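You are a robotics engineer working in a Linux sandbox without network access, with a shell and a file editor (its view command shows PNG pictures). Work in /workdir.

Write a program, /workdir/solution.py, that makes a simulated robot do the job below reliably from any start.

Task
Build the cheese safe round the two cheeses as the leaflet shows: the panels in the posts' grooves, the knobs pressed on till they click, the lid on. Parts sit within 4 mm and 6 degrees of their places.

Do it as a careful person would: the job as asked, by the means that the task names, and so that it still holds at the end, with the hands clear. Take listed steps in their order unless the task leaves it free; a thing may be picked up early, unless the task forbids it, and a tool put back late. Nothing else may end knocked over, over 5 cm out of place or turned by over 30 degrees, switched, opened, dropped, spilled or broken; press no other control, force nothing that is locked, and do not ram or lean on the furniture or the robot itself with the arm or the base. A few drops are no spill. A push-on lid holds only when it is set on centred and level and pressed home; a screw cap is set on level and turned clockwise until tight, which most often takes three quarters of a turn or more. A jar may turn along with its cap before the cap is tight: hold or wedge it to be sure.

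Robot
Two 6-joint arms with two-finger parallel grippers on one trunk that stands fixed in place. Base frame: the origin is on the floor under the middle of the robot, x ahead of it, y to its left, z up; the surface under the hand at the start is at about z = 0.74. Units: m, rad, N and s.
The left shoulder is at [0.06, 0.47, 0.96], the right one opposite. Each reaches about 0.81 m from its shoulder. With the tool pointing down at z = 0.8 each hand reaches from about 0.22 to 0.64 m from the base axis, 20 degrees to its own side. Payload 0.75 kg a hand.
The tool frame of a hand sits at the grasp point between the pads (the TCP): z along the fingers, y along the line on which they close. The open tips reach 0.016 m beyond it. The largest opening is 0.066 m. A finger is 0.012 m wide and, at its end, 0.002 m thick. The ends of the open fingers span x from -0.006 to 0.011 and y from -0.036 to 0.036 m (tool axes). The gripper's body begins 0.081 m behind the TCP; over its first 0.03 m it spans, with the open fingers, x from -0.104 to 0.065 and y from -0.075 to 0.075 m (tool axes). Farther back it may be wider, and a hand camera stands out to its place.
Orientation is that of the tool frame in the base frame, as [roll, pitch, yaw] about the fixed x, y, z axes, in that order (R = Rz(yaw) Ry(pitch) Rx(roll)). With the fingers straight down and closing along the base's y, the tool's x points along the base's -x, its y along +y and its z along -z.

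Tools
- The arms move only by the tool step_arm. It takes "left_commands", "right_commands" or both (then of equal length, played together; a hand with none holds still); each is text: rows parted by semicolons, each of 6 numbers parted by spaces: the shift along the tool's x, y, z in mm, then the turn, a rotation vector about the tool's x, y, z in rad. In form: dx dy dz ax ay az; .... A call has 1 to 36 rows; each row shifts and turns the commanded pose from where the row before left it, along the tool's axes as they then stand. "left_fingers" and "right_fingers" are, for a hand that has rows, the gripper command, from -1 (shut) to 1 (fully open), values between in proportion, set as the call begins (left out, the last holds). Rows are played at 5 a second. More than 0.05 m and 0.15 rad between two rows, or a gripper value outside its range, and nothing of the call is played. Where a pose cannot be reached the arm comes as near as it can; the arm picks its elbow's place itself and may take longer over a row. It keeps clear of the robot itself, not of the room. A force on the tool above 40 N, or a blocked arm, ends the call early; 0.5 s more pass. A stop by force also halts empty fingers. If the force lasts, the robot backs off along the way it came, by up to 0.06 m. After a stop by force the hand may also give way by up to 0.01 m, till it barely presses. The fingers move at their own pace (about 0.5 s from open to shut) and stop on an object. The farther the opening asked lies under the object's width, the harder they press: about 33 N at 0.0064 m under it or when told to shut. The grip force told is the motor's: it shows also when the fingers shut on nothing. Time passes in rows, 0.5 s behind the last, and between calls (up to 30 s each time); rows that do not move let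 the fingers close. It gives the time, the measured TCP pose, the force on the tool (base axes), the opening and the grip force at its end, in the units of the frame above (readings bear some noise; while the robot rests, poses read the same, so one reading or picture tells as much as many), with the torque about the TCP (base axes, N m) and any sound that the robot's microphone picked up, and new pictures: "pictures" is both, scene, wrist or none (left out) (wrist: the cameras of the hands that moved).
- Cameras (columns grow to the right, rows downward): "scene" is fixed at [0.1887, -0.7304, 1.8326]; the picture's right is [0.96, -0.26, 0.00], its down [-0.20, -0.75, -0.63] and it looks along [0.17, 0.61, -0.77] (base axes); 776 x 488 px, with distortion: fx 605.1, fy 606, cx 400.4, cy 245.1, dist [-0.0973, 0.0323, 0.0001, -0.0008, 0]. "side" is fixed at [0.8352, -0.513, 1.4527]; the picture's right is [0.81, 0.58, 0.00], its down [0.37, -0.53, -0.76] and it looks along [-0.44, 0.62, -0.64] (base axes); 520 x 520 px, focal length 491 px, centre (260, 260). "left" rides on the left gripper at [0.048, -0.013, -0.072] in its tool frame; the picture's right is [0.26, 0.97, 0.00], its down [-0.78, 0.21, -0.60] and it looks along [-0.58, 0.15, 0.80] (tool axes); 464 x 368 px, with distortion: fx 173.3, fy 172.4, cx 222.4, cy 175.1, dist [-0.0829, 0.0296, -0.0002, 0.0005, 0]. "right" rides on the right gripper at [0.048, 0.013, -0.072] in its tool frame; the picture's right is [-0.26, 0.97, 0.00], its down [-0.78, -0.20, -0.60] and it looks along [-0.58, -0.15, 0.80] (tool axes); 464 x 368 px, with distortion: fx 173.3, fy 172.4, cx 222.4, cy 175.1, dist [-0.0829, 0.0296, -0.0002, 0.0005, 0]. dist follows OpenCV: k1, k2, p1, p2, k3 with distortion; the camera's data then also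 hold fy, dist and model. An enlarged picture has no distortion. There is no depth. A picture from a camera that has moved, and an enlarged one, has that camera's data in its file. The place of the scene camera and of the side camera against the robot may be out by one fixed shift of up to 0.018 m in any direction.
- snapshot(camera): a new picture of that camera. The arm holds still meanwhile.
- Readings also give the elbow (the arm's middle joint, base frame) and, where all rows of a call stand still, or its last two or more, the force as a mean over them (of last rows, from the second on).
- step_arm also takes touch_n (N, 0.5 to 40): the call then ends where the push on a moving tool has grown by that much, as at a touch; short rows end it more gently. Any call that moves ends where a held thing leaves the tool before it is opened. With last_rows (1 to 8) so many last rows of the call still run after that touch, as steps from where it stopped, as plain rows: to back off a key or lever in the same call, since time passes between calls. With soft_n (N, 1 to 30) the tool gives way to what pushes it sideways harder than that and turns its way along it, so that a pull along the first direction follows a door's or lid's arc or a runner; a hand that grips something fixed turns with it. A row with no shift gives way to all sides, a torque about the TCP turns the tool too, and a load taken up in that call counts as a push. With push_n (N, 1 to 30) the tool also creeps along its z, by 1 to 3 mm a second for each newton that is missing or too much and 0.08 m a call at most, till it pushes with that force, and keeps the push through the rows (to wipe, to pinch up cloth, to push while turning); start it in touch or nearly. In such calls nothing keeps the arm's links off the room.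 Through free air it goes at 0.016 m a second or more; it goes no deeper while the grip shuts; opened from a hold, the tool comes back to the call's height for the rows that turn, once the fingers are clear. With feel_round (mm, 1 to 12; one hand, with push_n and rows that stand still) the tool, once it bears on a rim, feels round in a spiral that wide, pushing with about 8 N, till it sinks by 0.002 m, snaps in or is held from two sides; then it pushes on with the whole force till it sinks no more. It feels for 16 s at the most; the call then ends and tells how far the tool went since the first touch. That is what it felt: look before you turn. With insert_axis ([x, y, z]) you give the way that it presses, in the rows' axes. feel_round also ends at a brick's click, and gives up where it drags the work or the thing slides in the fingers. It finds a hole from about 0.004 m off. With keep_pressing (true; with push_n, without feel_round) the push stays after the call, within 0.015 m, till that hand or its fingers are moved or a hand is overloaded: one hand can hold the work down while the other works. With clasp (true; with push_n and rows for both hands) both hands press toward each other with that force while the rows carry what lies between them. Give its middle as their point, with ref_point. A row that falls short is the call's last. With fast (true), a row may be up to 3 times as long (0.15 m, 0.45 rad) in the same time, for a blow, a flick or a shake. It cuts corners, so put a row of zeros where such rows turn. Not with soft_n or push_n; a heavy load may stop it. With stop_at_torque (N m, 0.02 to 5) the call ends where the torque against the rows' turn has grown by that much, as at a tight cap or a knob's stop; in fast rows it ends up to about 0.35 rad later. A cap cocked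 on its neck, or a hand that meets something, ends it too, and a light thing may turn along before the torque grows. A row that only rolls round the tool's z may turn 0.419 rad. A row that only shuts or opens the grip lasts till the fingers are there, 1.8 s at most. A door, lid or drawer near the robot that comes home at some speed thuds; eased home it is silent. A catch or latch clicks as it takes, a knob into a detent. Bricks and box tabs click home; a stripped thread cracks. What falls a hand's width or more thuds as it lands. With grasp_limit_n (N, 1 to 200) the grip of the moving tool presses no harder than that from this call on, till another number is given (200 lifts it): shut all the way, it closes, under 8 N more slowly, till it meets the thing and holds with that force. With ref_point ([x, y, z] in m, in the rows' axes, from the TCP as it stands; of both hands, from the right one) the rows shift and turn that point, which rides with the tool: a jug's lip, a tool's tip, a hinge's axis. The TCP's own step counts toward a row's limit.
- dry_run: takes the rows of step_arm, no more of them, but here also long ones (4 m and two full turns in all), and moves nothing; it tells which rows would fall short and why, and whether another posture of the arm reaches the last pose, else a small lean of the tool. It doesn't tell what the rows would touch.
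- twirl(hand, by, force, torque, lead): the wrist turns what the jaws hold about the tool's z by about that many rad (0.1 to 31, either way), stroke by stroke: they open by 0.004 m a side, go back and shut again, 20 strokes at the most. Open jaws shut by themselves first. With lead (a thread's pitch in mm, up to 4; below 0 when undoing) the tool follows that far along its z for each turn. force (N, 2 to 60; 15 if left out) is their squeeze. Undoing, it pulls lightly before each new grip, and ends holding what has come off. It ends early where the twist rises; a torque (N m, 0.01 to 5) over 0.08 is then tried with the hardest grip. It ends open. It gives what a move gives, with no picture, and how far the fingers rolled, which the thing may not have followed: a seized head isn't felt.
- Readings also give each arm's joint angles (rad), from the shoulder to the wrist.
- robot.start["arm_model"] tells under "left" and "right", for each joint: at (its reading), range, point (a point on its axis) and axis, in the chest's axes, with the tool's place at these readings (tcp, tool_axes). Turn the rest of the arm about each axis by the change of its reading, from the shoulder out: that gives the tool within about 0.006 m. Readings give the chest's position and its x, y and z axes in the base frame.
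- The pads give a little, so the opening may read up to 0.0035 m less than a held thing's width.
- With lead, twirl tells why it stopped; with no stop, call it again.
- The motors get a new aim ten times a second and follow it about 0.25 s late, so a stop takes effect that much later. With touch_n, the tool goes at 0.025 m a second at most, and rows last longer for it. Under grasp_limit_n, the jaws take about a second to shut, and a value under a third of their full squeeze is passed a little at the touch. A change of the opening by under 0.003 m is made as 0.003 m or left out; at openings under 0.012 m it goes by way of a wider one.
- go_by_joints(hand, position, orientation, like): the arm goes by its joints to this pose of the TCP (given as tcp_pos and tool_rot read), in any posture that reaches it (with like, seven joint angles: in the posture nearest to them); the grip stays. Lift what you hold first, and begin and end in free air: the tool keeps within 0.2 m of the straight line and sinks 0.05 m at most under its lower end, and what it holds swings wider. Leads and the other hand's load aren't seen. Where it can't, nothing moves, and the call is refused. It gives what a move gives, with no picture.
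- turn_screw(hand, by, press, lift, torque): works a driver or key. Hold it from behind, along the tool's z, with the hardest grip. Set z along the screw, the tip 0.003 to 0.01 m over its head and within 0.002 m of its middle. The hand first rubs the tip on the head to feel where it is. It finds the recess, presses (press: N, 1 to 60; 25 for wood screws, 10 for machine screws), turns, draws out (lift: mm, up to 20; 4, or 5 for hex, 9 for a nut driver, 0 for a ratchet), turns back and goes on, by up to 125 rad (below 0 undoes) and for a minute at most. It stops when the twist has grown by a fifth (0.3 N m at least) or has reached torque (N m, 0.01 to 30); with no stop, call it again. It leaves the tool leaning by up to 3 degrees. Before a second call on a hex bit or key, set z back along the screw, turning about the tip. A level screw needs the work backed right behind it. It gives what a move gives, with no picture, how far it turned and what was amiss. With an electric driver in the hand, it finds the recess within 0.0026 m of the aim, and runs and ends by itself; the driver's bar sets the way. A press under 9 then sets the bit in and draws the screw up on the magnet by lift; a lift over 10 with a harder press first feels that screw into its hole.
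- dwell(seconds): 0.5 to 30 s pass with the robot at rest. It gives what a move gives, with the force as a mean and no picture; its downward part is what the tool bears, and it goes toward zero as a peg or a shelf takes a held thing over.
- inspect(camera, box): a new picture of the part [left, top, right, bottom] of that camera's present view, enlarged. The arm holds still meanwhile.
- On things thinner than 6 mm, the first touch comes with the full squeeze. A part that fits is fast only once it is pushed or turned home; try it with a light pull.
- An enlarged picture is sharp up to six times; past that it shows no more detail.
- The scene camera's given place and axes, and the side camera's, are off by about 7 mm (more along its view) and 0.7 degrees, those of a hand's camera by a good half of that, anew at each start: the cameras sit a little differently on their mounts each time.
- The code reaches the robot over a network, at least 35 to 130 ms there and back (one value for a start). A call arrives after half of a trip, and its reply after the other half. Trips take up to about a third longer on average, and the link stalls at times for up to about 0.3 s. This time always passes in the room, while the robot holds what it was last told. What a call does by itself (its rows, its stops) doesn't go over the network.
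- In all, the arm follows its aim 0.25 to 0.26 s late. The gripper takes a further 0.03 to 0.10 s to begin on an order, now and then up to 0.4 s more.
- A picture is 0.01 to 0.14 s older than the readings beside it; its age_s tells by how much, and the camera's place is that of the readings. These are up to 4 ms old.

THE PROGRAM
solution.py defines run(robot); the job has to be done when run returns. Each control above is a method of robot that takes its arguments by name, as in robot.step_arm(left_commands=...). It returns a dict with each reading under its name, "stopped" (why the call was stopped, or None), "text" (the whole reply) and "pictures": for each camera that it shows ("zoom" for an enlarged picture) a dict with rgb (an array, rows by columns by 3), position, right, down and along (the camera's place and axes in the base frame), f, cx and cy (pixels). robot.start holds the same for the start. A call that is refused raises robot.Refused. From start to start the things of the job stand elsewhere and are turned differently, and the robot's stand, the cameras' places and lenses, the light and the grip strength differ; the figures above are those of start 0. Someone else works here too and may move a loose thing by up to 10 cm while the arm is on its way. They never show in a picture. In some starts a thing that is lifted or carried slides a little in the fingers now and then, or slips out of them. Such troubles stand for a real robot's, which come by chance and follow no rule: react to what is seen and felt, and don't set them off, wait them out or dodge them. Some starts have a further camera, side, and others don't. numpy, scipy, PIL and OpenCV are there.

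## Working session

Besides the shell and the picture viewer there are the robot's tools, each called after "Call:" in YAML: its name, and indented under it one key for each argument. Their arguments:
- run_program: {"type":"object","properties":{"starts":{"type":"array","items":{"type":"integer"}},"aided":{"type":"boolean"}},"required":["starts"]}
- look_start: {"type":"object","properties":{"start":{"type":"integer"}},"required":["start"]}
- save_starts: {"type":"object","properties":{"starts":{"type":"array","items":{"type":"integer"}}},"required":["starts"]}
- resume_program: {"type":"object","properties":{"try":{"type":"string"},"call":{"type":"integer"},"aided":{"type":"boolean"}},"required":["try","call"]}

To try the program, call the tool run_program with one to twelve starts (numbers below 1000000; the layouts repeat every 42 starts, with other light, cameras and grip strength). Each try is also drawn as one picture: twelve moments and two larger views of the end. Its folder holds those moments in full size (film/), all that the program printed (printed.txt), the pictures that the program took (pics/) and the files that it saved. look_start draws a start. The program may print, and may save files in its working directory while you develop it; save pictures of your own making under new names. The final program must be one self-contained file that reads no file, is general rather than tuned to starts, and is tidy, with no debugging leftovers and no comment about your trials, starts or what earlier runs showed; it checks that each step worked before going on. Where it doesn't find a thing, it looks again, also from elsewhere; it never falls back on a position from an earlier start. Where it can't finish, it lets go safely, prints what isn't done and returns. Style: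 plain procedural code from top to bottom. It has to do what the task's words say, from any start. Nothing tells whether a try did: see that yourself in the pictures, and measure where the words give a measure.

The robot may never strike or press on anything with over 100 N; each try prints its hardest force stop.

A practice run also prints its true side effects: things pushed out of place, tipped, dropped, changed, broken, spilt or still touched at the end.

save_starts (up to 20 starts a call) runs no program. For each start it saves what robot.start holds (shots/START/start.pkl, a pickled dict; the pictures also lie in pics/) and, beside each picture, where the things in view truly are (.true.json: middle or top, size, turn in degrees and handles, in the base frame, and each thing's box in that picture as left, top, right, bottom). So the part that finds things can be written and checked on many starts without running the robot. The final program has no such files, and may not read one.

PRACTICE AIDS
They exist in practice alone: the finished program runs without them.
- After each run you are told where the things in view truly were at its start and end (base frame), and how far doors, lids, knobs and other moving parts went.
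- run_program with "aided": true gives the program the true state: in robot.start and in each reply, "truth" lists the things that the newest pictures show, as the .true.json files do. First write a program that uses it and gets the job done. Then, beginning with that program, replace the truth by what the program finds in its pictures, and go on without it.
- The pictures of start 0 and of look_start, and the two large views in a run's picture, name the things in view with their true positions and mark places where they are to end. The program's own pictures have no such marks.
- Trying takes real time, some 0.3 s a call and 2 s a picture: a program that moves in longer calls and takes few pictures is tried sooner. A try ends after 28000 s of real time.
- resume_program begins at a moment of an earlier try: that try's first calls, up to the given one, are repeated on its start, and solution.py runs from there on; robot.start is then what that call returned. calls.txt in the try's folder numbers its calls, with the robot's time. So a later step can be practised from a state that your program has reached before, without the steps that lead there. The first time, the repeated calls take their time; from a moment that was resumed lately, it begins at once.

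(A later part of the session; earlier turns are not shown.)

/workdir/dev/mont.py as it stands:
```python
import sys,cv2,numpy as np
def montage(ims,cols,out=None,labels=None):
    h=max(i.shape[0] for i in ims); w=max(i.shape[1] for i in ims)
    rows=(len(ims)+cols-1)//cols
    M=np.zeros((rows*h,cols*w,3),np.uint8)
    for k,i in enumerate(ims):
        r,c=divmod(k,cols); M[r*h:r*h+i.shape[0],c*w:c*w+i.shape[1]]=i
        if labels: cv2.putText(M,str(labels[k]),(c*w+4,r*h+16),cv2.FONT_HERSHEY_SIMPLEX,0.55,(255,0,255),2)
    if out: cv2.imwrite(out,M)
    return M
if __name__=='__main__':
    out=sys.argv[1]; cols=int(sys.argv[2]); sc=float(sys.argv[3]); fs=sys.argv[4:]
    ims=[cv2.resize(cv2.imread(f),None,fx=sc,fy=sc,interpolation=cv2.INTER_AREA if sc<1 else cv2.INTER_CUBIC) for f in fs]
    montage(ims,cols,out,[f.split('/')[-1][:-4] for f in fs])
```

View /workdir/dev/m1.png

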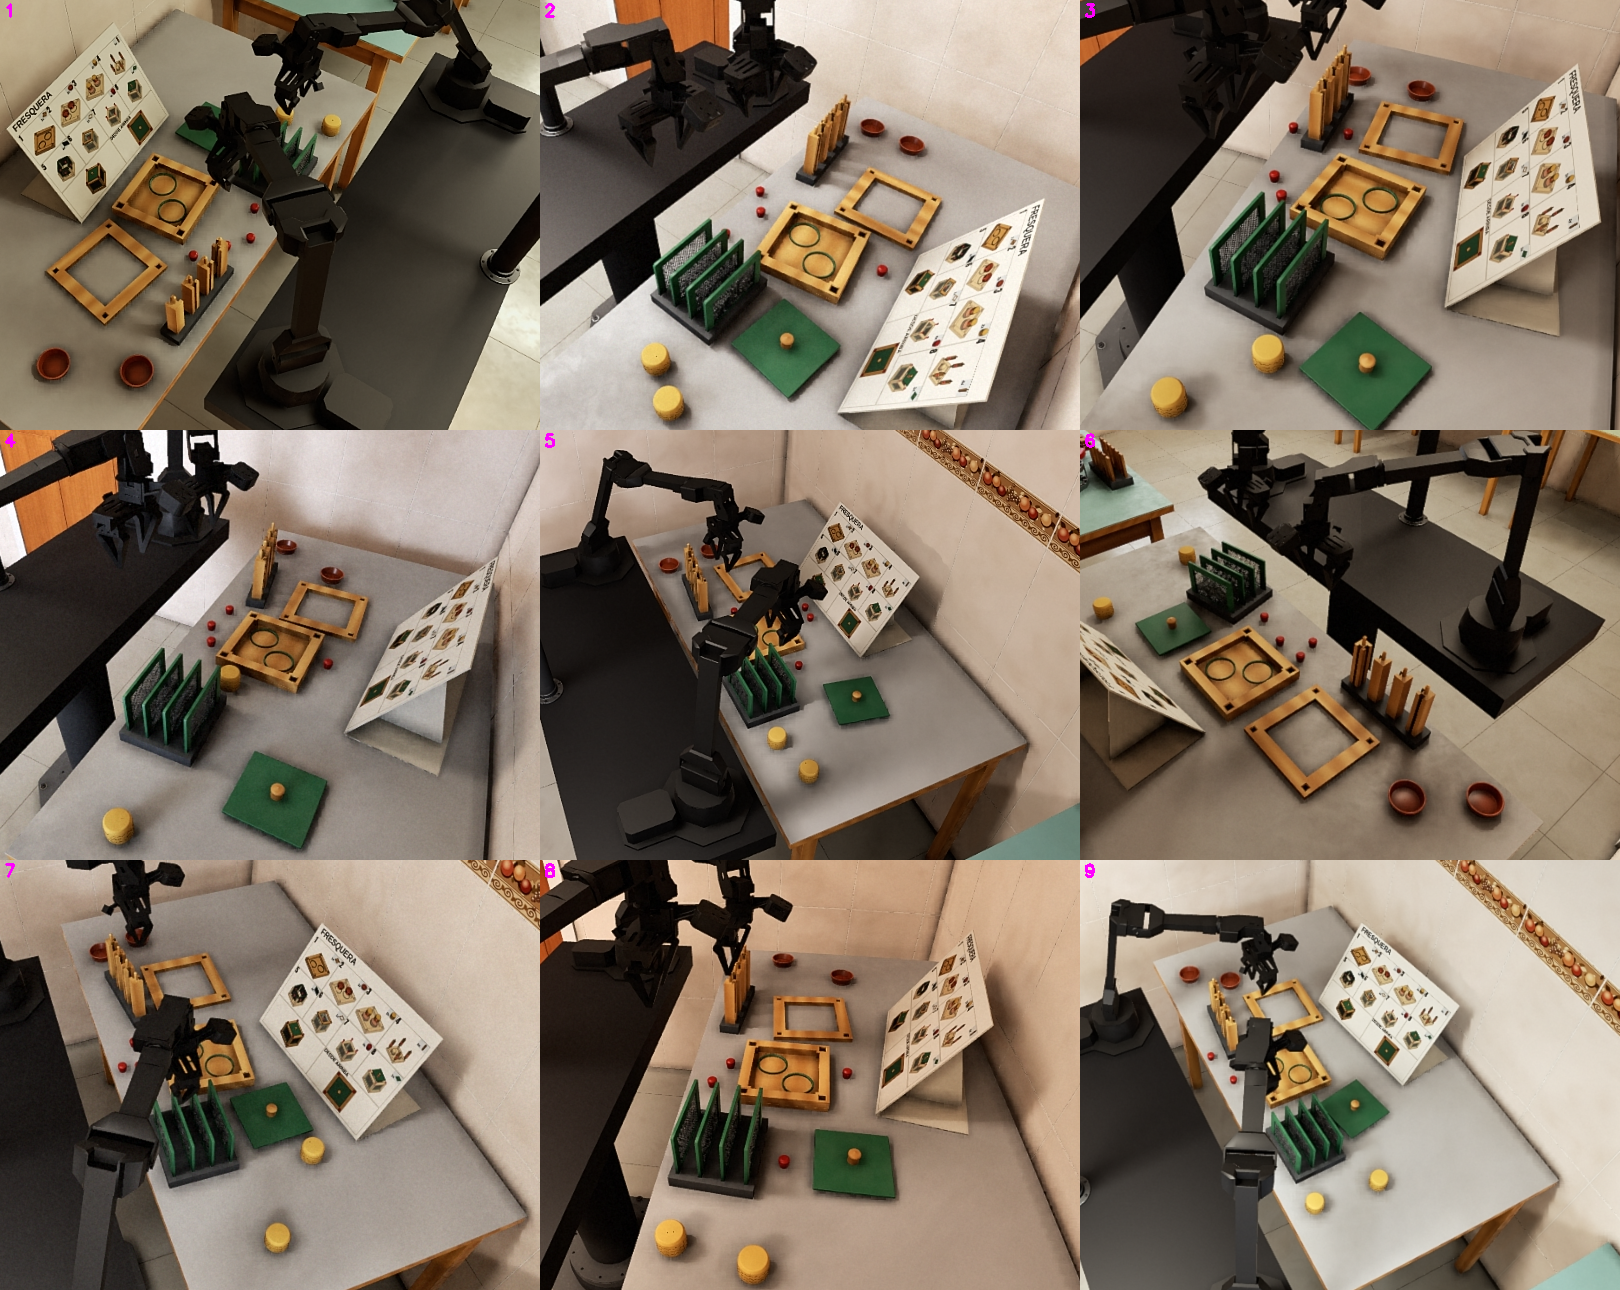

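```bash
cd /workdir; cat > solution.py <<'EOF'
import numpy as np, cv2, os
def save(name, r):
    for k,p in r['pictures'].items():
        cv2.imwrite(f'{name}_{k}.png', p['rgb'][:,:,::-1])
        print(name,k,{a:(b if a!='rgb' else b.shape) for a,b in p.items()})
def run(robot):
    print(os.getcwd())
    print([a for a in dir(robot)])
    for t in robot.start.get('truth',[]): print(t)
    r=robot.inspect(camera='scene', box=[200,40,380,250]); save('leaf',r); print(r['text'])
    r=robot.inspect(camera='scene', box=[200,40,330,170]); save('leaf1',r)
    r=robot.inspect(camera='scene', box=[240,130,370,250]); save('leaf2',r)
    r=robot.inspect(camera='scene', box=[340,240,450,370]); save('posts',r)
    r=robot.inspect(camera='scene', box=[300,165,430,270]); save('base',r)
    r=robot.inspect(camera='scene', box=[240,235,375,350]); save('frame',r)
    r=robot.inspect(camera='scene', box=[225,355,365,420]); save('saucers',r)
    r=robot.inspect(camera='left', box=[0,0,464,368]); save('lw',r)
    r=robot.inspect(camera='right', box=[0,0,464,368]); save('rw',r)
EOF
```

```text
(no output)
```

Call:
run_program:
  starts: [1]
  aided: true

```text
start 1: the program ran to its end; ended at 1 s after 9 calls; force stops 0; side effects: none; picture: runs/003_start1/film.png
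truly, at the start (base frame, m): cheese safe base middle [0.553, 0.205, 0.754], turned -84.0 degrees; grooved corner post middle [0.329, 0.484, 0.823], turned -90.0 degrees; grooved corner post middle [0.328, 0.428, 0.823], turned 180.0 degrees; grooved corner post middle [0.328, 0.372, 0.823], turned 180.0 degrees; grooved corner post middle [0.327, 0.317, 0.823], turned 0.0 degrees; gauze panel middle [0.308, -0.023, 0.802], turned -89.0 degrees; gauze panel middle [0.35, -0.022, 0.802], turned -89.0 degrees; gauze panel middle [0.392, -0.021, 0.802], turned -89.0 degrees; gauze panel middle [0.434, -0.021, 0.802], turned -89.0 degrees; small clay saucer middle [0.34, 0.611, 0.75], turned 96.0 degrees; small hard cheese middle [0.319, -0.237, 0.762], turned -37.0 degrees; small clay saucer middle [0.496, 0.698, 0.75], turned -162.0 degrees; small hard cheese middle [0.444, -0.197, 0.762], turned -172.0 degrees; top frame middle [0.551, 0.45, 0.746], turned -98.0 degrees; green safe lid middle [0.59, -0.057, 0.758], turned 88.0 degrees; red corner knob middle [0.403, 0.31, 0.751], turned -136.0 degrees
truly, at the end (base frame, m): cheese safe base middle [0.553, 0.205, 0.754], turned -84.0 degrees; grooved corner post middle [0.329, 0.484, 0.823], turned -90.0 degrees; grooved corner post middle [0.328, 0.428, 0.823], turned 180.0 degrees; grooved corner post middle [0.328, 0.372, 0.823], turned 180.0 degrees; grooved corner post middle [0.327, 0.317, 0.823], turned 0.0 degrees; gauze panel middle [0.308, -0.023, 0.802], turned -89.0 degrees; gauze panel middle [0.35, -0.022, 0.802], turned -89.0 degrees; gauze panel middle [0.392, -0.021, 0.802], turned -89.0 degrees; gauze panel middle [0.434, -0.021, 0.802], turned -89.0 degrees; small clay saucer middle [0.34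, 0.611, 0.75], turned 96.0 degrees; small hard cheese middle [0.319, -0.237, 0.762], turned -37.0 degrees; small clay saucer middle [0.496, 0.698, 0.75], turned -162.0 degrees; small hard cheese middle [0.444, -0.197, 0.762], turned -172.0 degrees; top frame middle [0.551, 0.45, 0.746], turned -98.0 degrees; green safe lid middle [0.59, -0.057, 0.758], turned 88.0 degrees; red corner knob middle [0.403, 0.31, 0.751], turned -136.0 degrees
, 'foot_top_z': [0.74, 0.762]}
leaf zoom {'position': array([-0.0253,  0.9068,  1.9879]), 'right': array([-0.8376, -0.5463,  0.    ]), 'down': array([-0.454 ,  0.696 , -0.5563]), 'along': array([ 0.3039, -0.4659, -0.831 ]), 'f': 1378.0, 'cx': 643.9, 'cy': 476.0, 'age_s': 0.023, 'rgb': (487, 776, 3)}
2.28 times; it has an f, cx and cy of its own
leaf1 zoom {'position': array([-0.0253,  0.9068,  1.9879]), 'right': array([-0.8376, -0.5463,  0.    ]), 'down': array([-0.454 ,  0.696 , -0.5563]), 'along': array([ 0.3039, -0.4659, -0.831 ]), 'f': 2202.9, 'cx': 888.6, 'cy': 761.1, 'age_s': 0.03, 'rgb': (487, 776, 3)}
leaf2 zoom {'position': array([-0.0253,  0.9068,  1.9879]), 'right': array([-0.8376, -0.5463,  0.    ]), 'down': array([-0.454 ,  0.696 , -0.5563]), 'along': array([ 0.3039, -0.4659, -0.831 ]), 'f': 2437.1, 'cx': 775.3, 'cy': 467.3, 'age_s': 0.036, 'rgb': (487, 776, 3)}
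posts zoom {'position': array([-0.0253,  0.9068,  1.9879]), 'right': array([-0.8376, -0.5463,  0.    ]), 'down': array([-0.454 ,  0.696 , -0.5563]), 'along': array([ 0.3039, -0.4659, -0.831 ]), 'f': 2261.6, 'cx': 408.0, 'cy': 19.1, 'age_s': 0.043, 'rgb': (487, 776, 3)}
base zoom {'position': array([-0.0253,  0.9068,  1.9879]), 'right': array([-0.8376, -0.5463,  0.    ]), 'down': array([-0.454 ,  0.696 , -0.5563]), 'along': array([ 0.3039, -0.4659, -0.831 ]), 'f': 2801.4, 'cx': 552.5, 'cy': 371.8, 'age_s': 0.026, 'rgb': (487, 776, 3)}
frame zoom {'position': array([-0.0253,  0.9068,  1.9879]), 'right': array([-0.8376, -0.5463,  0.    ]), 'down': array([-0.454 ,  0.696 , -0.5563]), 'along': array([ 0.3039, -0.4659, -0.831 ]), 'f': 2545.0, 'cx': 781.5, 'cy': 42.7, 'age_s': 0.023, 'rgb': (487, 776, 3)}
saucers zoom {'position': array([-0.0253,  0.9068,  1.9879]), 'right': array([-0.8376, -0.5463,  0.    ]), 'down': array([-0.454 ,  0.696 , -0.5563]), 'along': array([ 0.3039, -0.4659, -0.831 ]), 'f': 3293.4, 'cx': 968.9, 'cy': -538.6, 'age_s': 0.029, 'rgb': (487, 776, 3)}
lw zoom {'position': array([0.3128, 0.2001, 1.0573]), 'right': array([-0.2566,  0.9665,  0.0095]), 'down': array([0.781 , 0.2015, 0.5911]), 'along': array([ 0.5694,  0.1591, -0.8065]), 'f': 165.1, 'cx': 223.9, 'cy': 177.4, 'age_s': 0.041, 'rgb': (374, 464, 3)}
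rw zoom {'position': array([ 0.305 , -0.0189,  1.0838]), 'right': array([ 0.2542,  0.967 , -0.0163]), 'down': array([ 0.7811, -0.1953,  0.593 ]), 'along': array([ 0.5703, -0.1634, -0.8051]), 'f': 165.1, 'cx': 223.9, 'cy': 177.4, 'age_s': 0.044, 'rgb': (374, 464, 3)}
```

```bash
cd /workdir; ls . runs/* runs/003_start1/*; head -30 runs/003_start1/printed.txt; cat runs/003_start1/calls.txt
```

```text
runs/003_start1/base_zoom.png
runs/003_start1/calls.txt
runs/003_start1/film.png
runs/003_start1/frame_zoom.png
runs/003_start1/leaf1_zoom.png
runs/003_start1/leaf2_zoom.png
runs/003_start1/leaf_zoom.png
runs/003_start1/lw_zoom.png
runs/003_start1/posts_zoom.png
runs/003_start1/printed.txt
runs/003_start1/rw_zoom.png
runs/003_start1/saucers_zoom.png
runs/003_start1/solution.py

.:
dev
pics
runs
shots
solution.py
start0

runs/003_start1:
base_zoom.png
calls.txt
film
film.png
frame_zoom.png
leaf1_zoom.png
leaf2_zoom.png
leaf_zoom.png
lw_zoom.png
pics
posts_zoom.png
printed.txt
rw_zoom.png
saucers_zoom.png
solution.py

runs/003_start1/film:
00_0s.png
01_0s.png
02_0s.png
03_0s.png
04_0s.png
05_0s.png
06_1s.png
07_1s.png
08_1s.png
09_1s.png
10_1s.png
11_1s.png

runs/003_start1/pics:
000_left.json
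000_left.png
000_right.json
000_right.png
000_scene.json
000_scene.png
000_side.json
000_side.png
001_zoom.json
001_zoom.png
002_zoom.json
002_zoom.png
003_zoom.json
003_zoom.png
004_zoom.json
004_zoom.png
005_zoom.json
005_zoom.png
006_zoom.json
006_zoom.png
007_zoom.json
007_zoom.png
008_zoom.json
008_zoom.png
009_zoom.json
009_zoom.png
/workdir/runs/003_start1
['Refused', '__class__', '__copy__', '__deepcopy__', '__delattr__', '__dict__', '__dir__', '__doc__', '__eq__', '__firstlineno__', '__format__', '__ge__', '__getattr__', '__getattribute__', '__getstate__', '__gt__', '__hash__', '__init__', '__init_subclass__', '__le__', '__lt__', '__module__', '__ne__', '__new__', '__reduce__', '__reduce_ex__', '__repr__', '__setattr__', '__sizeof__', '__static_attributes__', '__str__', '__subclasshook__', '__weakref__', '_answer', '_n', 'start']
{'name': 'cheese safe base', 'centre': [0.553, 0.205, 0.754], 'size': [0.2, 0.2, 0.028], 'yaw': -84.0, 'tilt': 0, 'foot_top_z': [0.74, 0.768]}
{'name': 'grooved corner post', 'centre': [0.329, 0.484, 0.823], 'size': [0.026, 0.026, 0.156], 'yaw': -90.0, 'tilt': 0, 'foot_top_z': [0.745, 0.901]}
{'name': 'grooved corner post', 'centre': [0.328, 0.428, 0.823], 'size': [0.026, 0.026, 0.156], 'yaw': 180.0, 'tilt': 0, 'foot_top_z': [0.745, 0.901]}
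{'name': 'grooved corner post', 'centre': [0.328, 0.372, 0.823], 'size': [0.026, 0.026, 0.156], 'yaw': 180.0, 'tilt': 0, 'foot_top_z': [0.745, 0.901]}
{'name': 'grooved corner post', 'centre': [0.327, 0.317, 0.823], 'size': [0.026, 0.026, 0.156], 'yaw': 0.0, 'tilt': 0, 'foot_top_z': [0.745, 0.901]}
{'name': 'gauze panel', 'centre': [0.308, -0.023, 0.802], 'size': [0.157, 0.006, 0.115], 'yaw': -89.0, 'tilt': 0, 'foot_top_z': [0.745, 0.86]}
{'name': 'gauze panel', 'centre': [0.35, -0.022, 0.802], 'size': [0.157, 0.006, 0.115], 'yaw': -89.0, 'tilt': 0, 'foot_top_z': [0.745, 0.86]}
{'name': 'gauze panel', 'centre': [0.392, -0.021, 0.802], 'size': [0.157, 0.006, 0.115], 'yaw': -89.0, 'tilt': 0, 'foot_top_z': [0.745, 0.86]}
{'name': 'gauze panel', 'centre': [0.434, -0.021, 0.802], 'size': [0.157, 0.006, 0.115], 'yaw': -89.0, 'tilt': 0, 'foot_top_z': [0.745, 0.86]}
{'name': 'small clay saucer', 'centre': [0.34, 0.611, 0.75], 'size': [0.072, 0.07, 0.021], 'yaw': 96.0, 'tilt': 0, 'foot_top_z': [0.74, 0.761]}
{'name': 'small hard cheese', 'centre': [0.319, -0.237, 0.762], 'size': [0.049, 0.049, 0.044], 'yaw': -37.0, 'tilt': 0, 'foot_top_z': [0.74, 0.784]}
{'name': 'small clay saucer', 'centre': [0.496, 0.698, 0.75], 'size': [0.072, 0.07, 0.021], 'yaw': -162.0, 'tilt': 0, 'foot_top_z': [0.74, 0.761]}
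{'name': 'small hard cheese', 'centre': [0.444, -0.197, 0.762], 'size': [0.049, 0.049, 0.044], 'yaw': -172.0, 'tilt': 0, 'foot_top_z': [0.74, 0.784]}
{'name': 'top frame', 'centre': [0.551, 0.45, 0.746], 'size': [0.2, 0.2, 0.012], 'yaw': -98.0, 'tilt': 0, 'foot_top_z': [0.74, 0.752]}
{'name': 'green safe lid', 'centre': [0.59, -0.057, 0.758], 'size': [0.147, 0.147, 0.037], 'yaw': 88.0, 'tilt': 0, 'foot_top_z': [0.74, 0.777]}
{'name': 'red corner knob', 'centre': [0.403, 0.31, 0.751], 'size': [0.022, 0.022, 0.022], 'yaw': -136.0, 'tilt': 0, 'foot_top_z': [0.74, 0.762]}
leaf zoom {'position': array([-0.0253,  0.9068,  1.9879]), 'right': array([-0.8376, -0.5463,  0.    ]), 'down': array([-0.454 ,  0.696 , -0.5563]), 'along': array([ 0.3039, -0.4659, -0.831 ]), 'f': 1378.0, 'cx': 643.9, 'cy': 476.0, 'age_s': 0.023, 'rgb': (487, 776, 3)}
2.28 times; it has an f, cx and cy of its own
leaf1 zoom {'position': array([-0.0253,  0.9068,  1.9879]), 'right': array([-0.8376, -0.5463,  0.    ]), 'down': array([-0.454 ,  0.696 , -0.5563]), 'along': array([ 0.3039, -0.4659, -0.831 ]), 'f': 2202.9, 'cx': 888.6, 'cy': 761.1, 'age_s': 0.03, 'rgb': (487, 776, 3)}
leaf2 zoom {'position': array([-0.0253,  0.9068,  1.9879]), 'right': array([-0.8376, -0.5463,  0.    ]), 'down': array([-0.454 ,  0.696 , -0.5563]), 'along': array([ 0.3039, -0.4659, -0.831 ]), 'f': 2437.1, 'cx': 775.3, 'cy': 467.3, 'age_s': 0.036, 'rgb': (487, 776, 3)}
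posts zoom {'position': array([-0.0253,  0.9068,  1.9879]), 'right': array([-0.8376, -0.5463,  0.    ]), 'down': array([-0.454 ,  0.696 , -0.5563]), 'along': array([ 0.3039, -0.4659, -0.831 ]), 'f': 2261.6, 'cx': 408.0, 'cy': 19.1, 'age_s': 0.043, 'rgb': (487, 776, 3)}
base zoom {'position': array([-0.0253,  0.9068,  1.9879]), 'right': array([-0.8376, -0.5463,  0.    ]), 'down': array([-0.454 ,  0.696 , -0.5563]), 'along': array([ 0.3039, -0.4659, -0.831 ]), 'f': 2801.4, 'cx': 552.5, 'cy': 371.8, 'age_s': 0.026, 'rgb': (487, 776, 3)}
frame zoom {'position': array([-0.0253,  0.9068,  1.9879]), 'right': array([-0.8376, -0.5463,  0.    ]), 'down': array([-0.454 ,  0.696 , -0.5563]), 'along': array([ 0.3039, -0.4659, -0.831 ]), 'f': 2545.0, 'cx': 781.5, 'cy': 42.7, 'age_s': 0.023, 'rgb': (487, 776, 3)}
saucers zoom {'position': array([-0.0253,  0.9068,  1.9879]), 'right': array([-0.8376, -0.5463,  0.    ]), 'down': array([-0.454 ,  0.696 , -0.5563]), 'along': array([ 0.3039, -0.4659, -0.831 ]), 'f': 3293.4, 'cx': 968.9, 'cy': -538.6, 'age_s': 0.029, 'rgb': (487, 776, 3)}
lw zoom {'position': array([0.3128, 0.2001, 1.0573]), 'right': array([-0.2566,  0.9665,  0.0095]), 'down': array([0.781 , 0.2015, 0.5911]), 'along': array([ 0.5694,  0.1591, -0.8065]), 'f': 165.1, 'cx': 223.9, 'cy': 177.4, 'age_s': 0.041, 'rgb': (374, 464, 3)}
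rw zoom {'position': array([ 0.305 , -0.0189,  1.0838]), 'right': array([ 0.2542,  0.967 , -0.0163]), 'down': array([ 0.7811, -0.1953,  0.593 ]), 'along': array([ 0.5703, -0.1634, -0.8051]), 'f': 165.1, 'cx': 223.9, 'cy': 177.4, 'age_s': 0.044, 'rgb': (374, 464, 3)}
1 0.1 s inspect
2 0.2 s inspect
3 0.4 s inspect
4 0.5 s inspect
5 0.7 s inspect
6 0.8 s inspect
7 0.9 s inspect
8 1.1 s inspect
9 1.2 s inspect
```

View /workdir/runs/003_start1/leaf1_zoom.png

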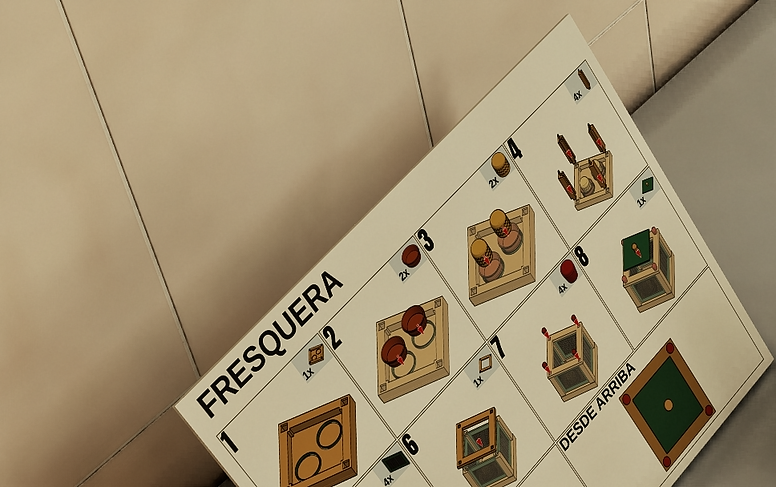

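```bash
cd /workdir/runs/003_start1; python3 ../../dev/mont.py ../../dev/m1.png 2 1 posts_zoom.png base_zoom.png frame_zoom.png saucers_zoom.png
```

```text
(no output)
```

View /workdir/dev/m1.png

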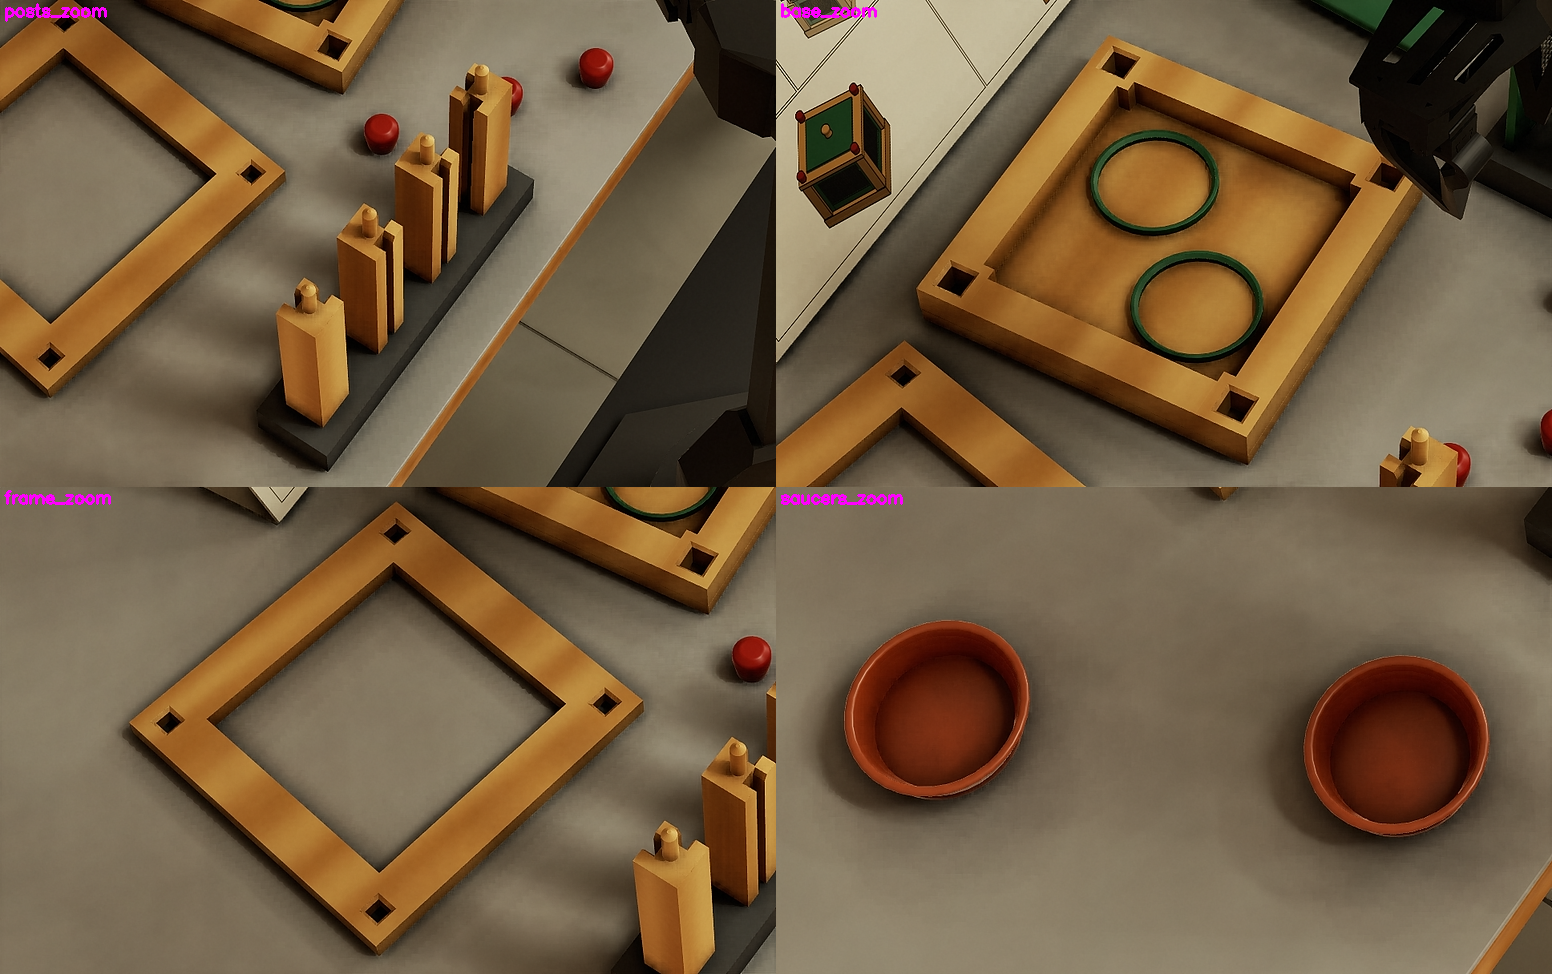

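```bash
cd /workdir; cat > solution.py <<'EOF'
import numpy as np, cv2, os, time
def save(name, r):
    for k,p in r['pictures'].items():
        cv2.imwrite(f'{name}_{k}.png', p['rgb'][:,:,::-1])
def show(tag,r,h='left'):
    print(tag,'t',r['t'],r[h+'_tcp_pos'],r[h+'_tool_rot'],'F',r[h+'_contact_force'],r[h+'_joint angles'],r['stopped'], 'wall %.2f'%(time.time()-T0))
def run(robot):
    global T0
    T0=time.time()
    r=robot.inspect(camera='scene', box=[470,110,570,200]); save('leafA',r)
    r=robot.inspect(camera='scene', box=[530,150,630,240]); save('leafB',r)
    r=robot.inspect(camera='scene', box=[460,150,560,240]); save('leafC',r)
    r=robot.inspect(camera='scene', box=[510,200,610,290]); save('leafD',r)
    print(r.keys(), time.time()-T0)
    show('start',robot.start)
    r=robot.step_arm(left_commands='0 0 0 0 0 0'); show('zero',r); print(r['text']); print(r.keys())
    for i in range(3):
        r=robot.step_arm(left_commands='0 0 0 0 0 0'); show('zero',r)
    r=robot.step_arm(left_commands='0 0 -30 0 0 0'); show('up30',r)
    r=robot.step_arm(left_commands='0 0 0 0 0 0'); show('zero',r)
    for i in range(8):
        r=robot.step_arm(left_commands='0 0 1 0 0 0'); show('dn1',r)
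    for i in range(10):
        r=robot.step_arm(left_commands='0 1 0 0 0 0'); show('y+1',r)
    for i in range(10):
        r=robot.step_arm(left_commands='0 -1 0 0 0 0'); show('y-1',r)
    for i in range(10):
        r=robot.step_arm(left_commands='1 0 0 0 0 0'); show('x+1',r)
    for i in range(10):
        r=robot.step_arm(left_commands='-1 0 0 0 0 0'); show('x-1',r)
    r=robot.dwell(seconds=3); show('dwell',r)
    r=robot.dry_run(left_commands='-300 0 0 0 0 0'); print(r['text'], r.keys())
    r=robot.snapshot(camera='left'); print(r['text'], r.keys(), time.time()-T0)
    r=robot.go_by_joints(hand='left',position=[0.45,0.3,1.0],orientation=[3.1416,0,3.1416]); show('gbj',r); print(r['text'])
    r=robot.step_arm(left_commands=';'.join(['0 0 0 0 0 0']*36)); show('36rows',r)
EOF
```

```text
(no output)
```

Call:
run_program:
  starts: [7]

```text
start 7: the program ran to its end; ended at 58 s after 63 calls; force stops 0; side effects: none; picture: runs/004_start7/film.png
truly, at the start (base frame, m): cheese safe base middle [0.494, 0.181, 0.754], turned -98.0 degrees; grooved corner post middle [0.367, 0.541, 0.823], turned -84.0 degrees; grooved corner post middle [0.373, 0.486, 0.823], turned -174.0 degrees; grooved corner post middle [0.379, 0.43, 0.823], turned -174.0 degrees; grooved corner post middle [0.385, 0.375, 0.823], turned 6.0 degrees; gauze panel middle [0.321, -0.038, 0.802], turned -92.0 degrees; gauze panel middle [0.363, -0.04, 0.802], turned -92.0 degrees; gauze panel middle [0.405, -0.041, 0.802], turned -92.0 degrees; gauze panel middle [0.447, -0.043, 0.802], turned -92.0 degrees; small clay saucer middle [0.354, 0.659, 0.75], turned 4.0 degrees; small hard cheese middle [0.621, -0.156, 0.762], turned 55.0 degrees; small clay saucer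 middle [0.47, 0.688, 0.75], turned 135.0 degrees; small hard cheese middle [0.466, -0.315, 0.762], turned -65.0 degrees; top frame middle [0.538, 0.459, 0.746], turned -92.0 degrees; green safe lid middle [0.58, -0.028, 0.758], turned -90.0 degrees; red corner knob middle [0.297, 0.221, 0.751], turned -92.0 degrees
truly, at the end (base frame, m): cheese safe base middle [0.494, 0.181, 0.754], turned -98.0 degrees; grooved corner post middle [0.367, 0.541, 0.823], turned -84.0 degrees; grooved corner post middle [0.373, 0.486, 0.823], turned -174.0 degrees; grooved corner post middle [0.379, 0.43, 0.823], turned -174.0 degrees; grooved corner post middle [0.385, 0.375, 0.823], turned 6.0 degrees; gauze panel middle [0.321, -0.038, 0.802], turned -92.0 degrees; gauze panel middle [0.363, -0.04, 0.802], turned -92.0 degrees; gauze panel middle [0.405, -0.041, 0.802], turned -92.0 degrees; gauze panel middle [0.447, -0.043, 0.802], turned -92.0 degrees; small clay saucer middle [0.354, 0.659, 0.75], turned 4.0 degrees; small hard cheese middle [0.621, -0.156, 0.762], turned 55.0 degrees; small clay saucer middle [0.47, 0.688, 0.75], turned 135.0 degrees; small hard cheese middle [0.466, -0.315, 0.762], turned -65.0 degrees; top frame middle [0.538, 0.459, 0.746], turned -92.0 degrees; green safe lid middle [0.58, -0.028, 0.758], turned -90.0 degrees; red corner knob middle [0.297, 0.221, 0.751], turned -92.0 degrees
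 -0.8] [0.483, 0.0, 0.0, 1.461, 0.0, 1.712, 0.482] None wall 19.13
x-1 t 40.2 [0.3713, 0.3067, 1.0938] [3.128, -0.026, 3.14] F [0.9, -0.3, -0.7] [0.483, 0.0, 0.0, 1.461, 0.0, 1.712, 0.482] None wall 19.69
x-1 t 41.0 [0.3713, 0.3067, 1.0938] [3.128, -0.026, 3.14] F [-2.1, 1.0, -3.4] [0.483, 0.0, 0.0, 1.461, 0.0, 1.712, 0.482] None wall 19.99
x-1 t 41.8 [0.3718, 0.3074, 1.094] [3.127, -0.024, -3.142] F [-6.4, 2.3, -6.0] [0.482, 0.0, 0.0, 1.459, 0.0, 1.712, 0.48] None wall 20.31
x-1 t 42.7 [0.3729, 0.3079, 1.0953] [3.13, -0.021, 3.141] F [-7.0, 2.6, -6.1] [0.478, 0.0, 0.0, 1.454, 0.0, 1.712, 0.476] None wall 20.64
x-1 t 43.5 [0.3735, 0.3075, 1.0965] [3.131, -0.017, -3.141] F [-6.6, 3.3, -7.3] [0.478, 0.0, 0.0, 1.45, 0.0, 1.712, 0.476] None wall 20.98
x-1 t 44.3 [0.3742, 0.3073, 1.0978] [3.133, -0.014, -3.142] F [-9.1, 3.8, -7.6] [0.478, 0.0, 0.0, 1.445, 0.0, 1.712, 0.476] None wall 21.32
x-1 t 45.1 [0.3744, 0.3072, 1.0981] [3.135, -0.012, 3.141] F [-10.7, 3.5, -5.7] [0.478, 0.0, 0.0, 1.445, 0.0, 1.712, 0.476] None wall 21.63
dwell t 48.7 [0.3744, 0.3072, 1.0982] [3.135, -0.012, 3.141] F [-9.4, 4.8, -7.0] [0.478, 0.0, 0.0, 1.445, 0.0, 1.712, 0.476] None wall 23.12
left hand would fall short: row 1 (row 1: joint 5 at its end (1 is at the shoulder); short by 0.144 m and 0.0 rad; no clear posture reaches the last pose from here) dict_keys(['stopped', 'text', 'left hand would fall short', 'pictures'])
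taken dict_keys(['stopped', 'text', 'taken', 'pictures']) 23.618400812149048
gbj t 50.1 [0.4486, 0.2989, 1.0004] [3.138, -0.005, 3.138] F [2.5, -1.1, 5.9] [0.414, 0.237, 0.0, 1.459, 0.0, 1.454, 0.41] None wall 24.11
t: 50.1
left_tcp_pos: [0.4486, 0.2989, 1.0004]
left_tool_rot: [3.138, -0.005, 3.138]
left_contact_force: [2.5, -1.1, 5.9]
left_wrist_torque: [0.09, 0.24, 0.02]
left_gripper_width: 0.066
left_gripper_force: 0.1
left_joint angles: [0.414, 0.237, 0.0, 1.459, 0.0, 1.454, 0.41]
left_elbow: [0.1771, 0.4179, 1.238]
right_tcp_pos: [0.3529, -0.0255, 0.9534]
right_tool_rot: [-3.126, -0.009, -3.14]
right_contact_force: [6.2, 8.9, 3.6]
right_wrist_torque: [-0.16, 0.19, 0.02]
right_gripper_width: 0.066
right_gripper_force: 0.0
right_joint angles: [0.99, 0.684, 0.0, 0.89, -0.002, 1.583, 0.988]
right_elbow: [0.19, -0.2731, 1.1548]
chest position: [-0.0001, -0.0, 0.96]
chest axes: [[1.0, 0.0, 0.0], [0.0, 1.0, 0.0], [0.0, 0.0, 1.0]]
36rows t 57.9 [0.4494, 0.2993, 0.9992] [3.14, -0.005, 3.138] F [2.4, -2.3, 5.3] [0.414, 0.239, 0.0, 1.459, 0.0, 1.449, 0.41] None wall 26.88
```

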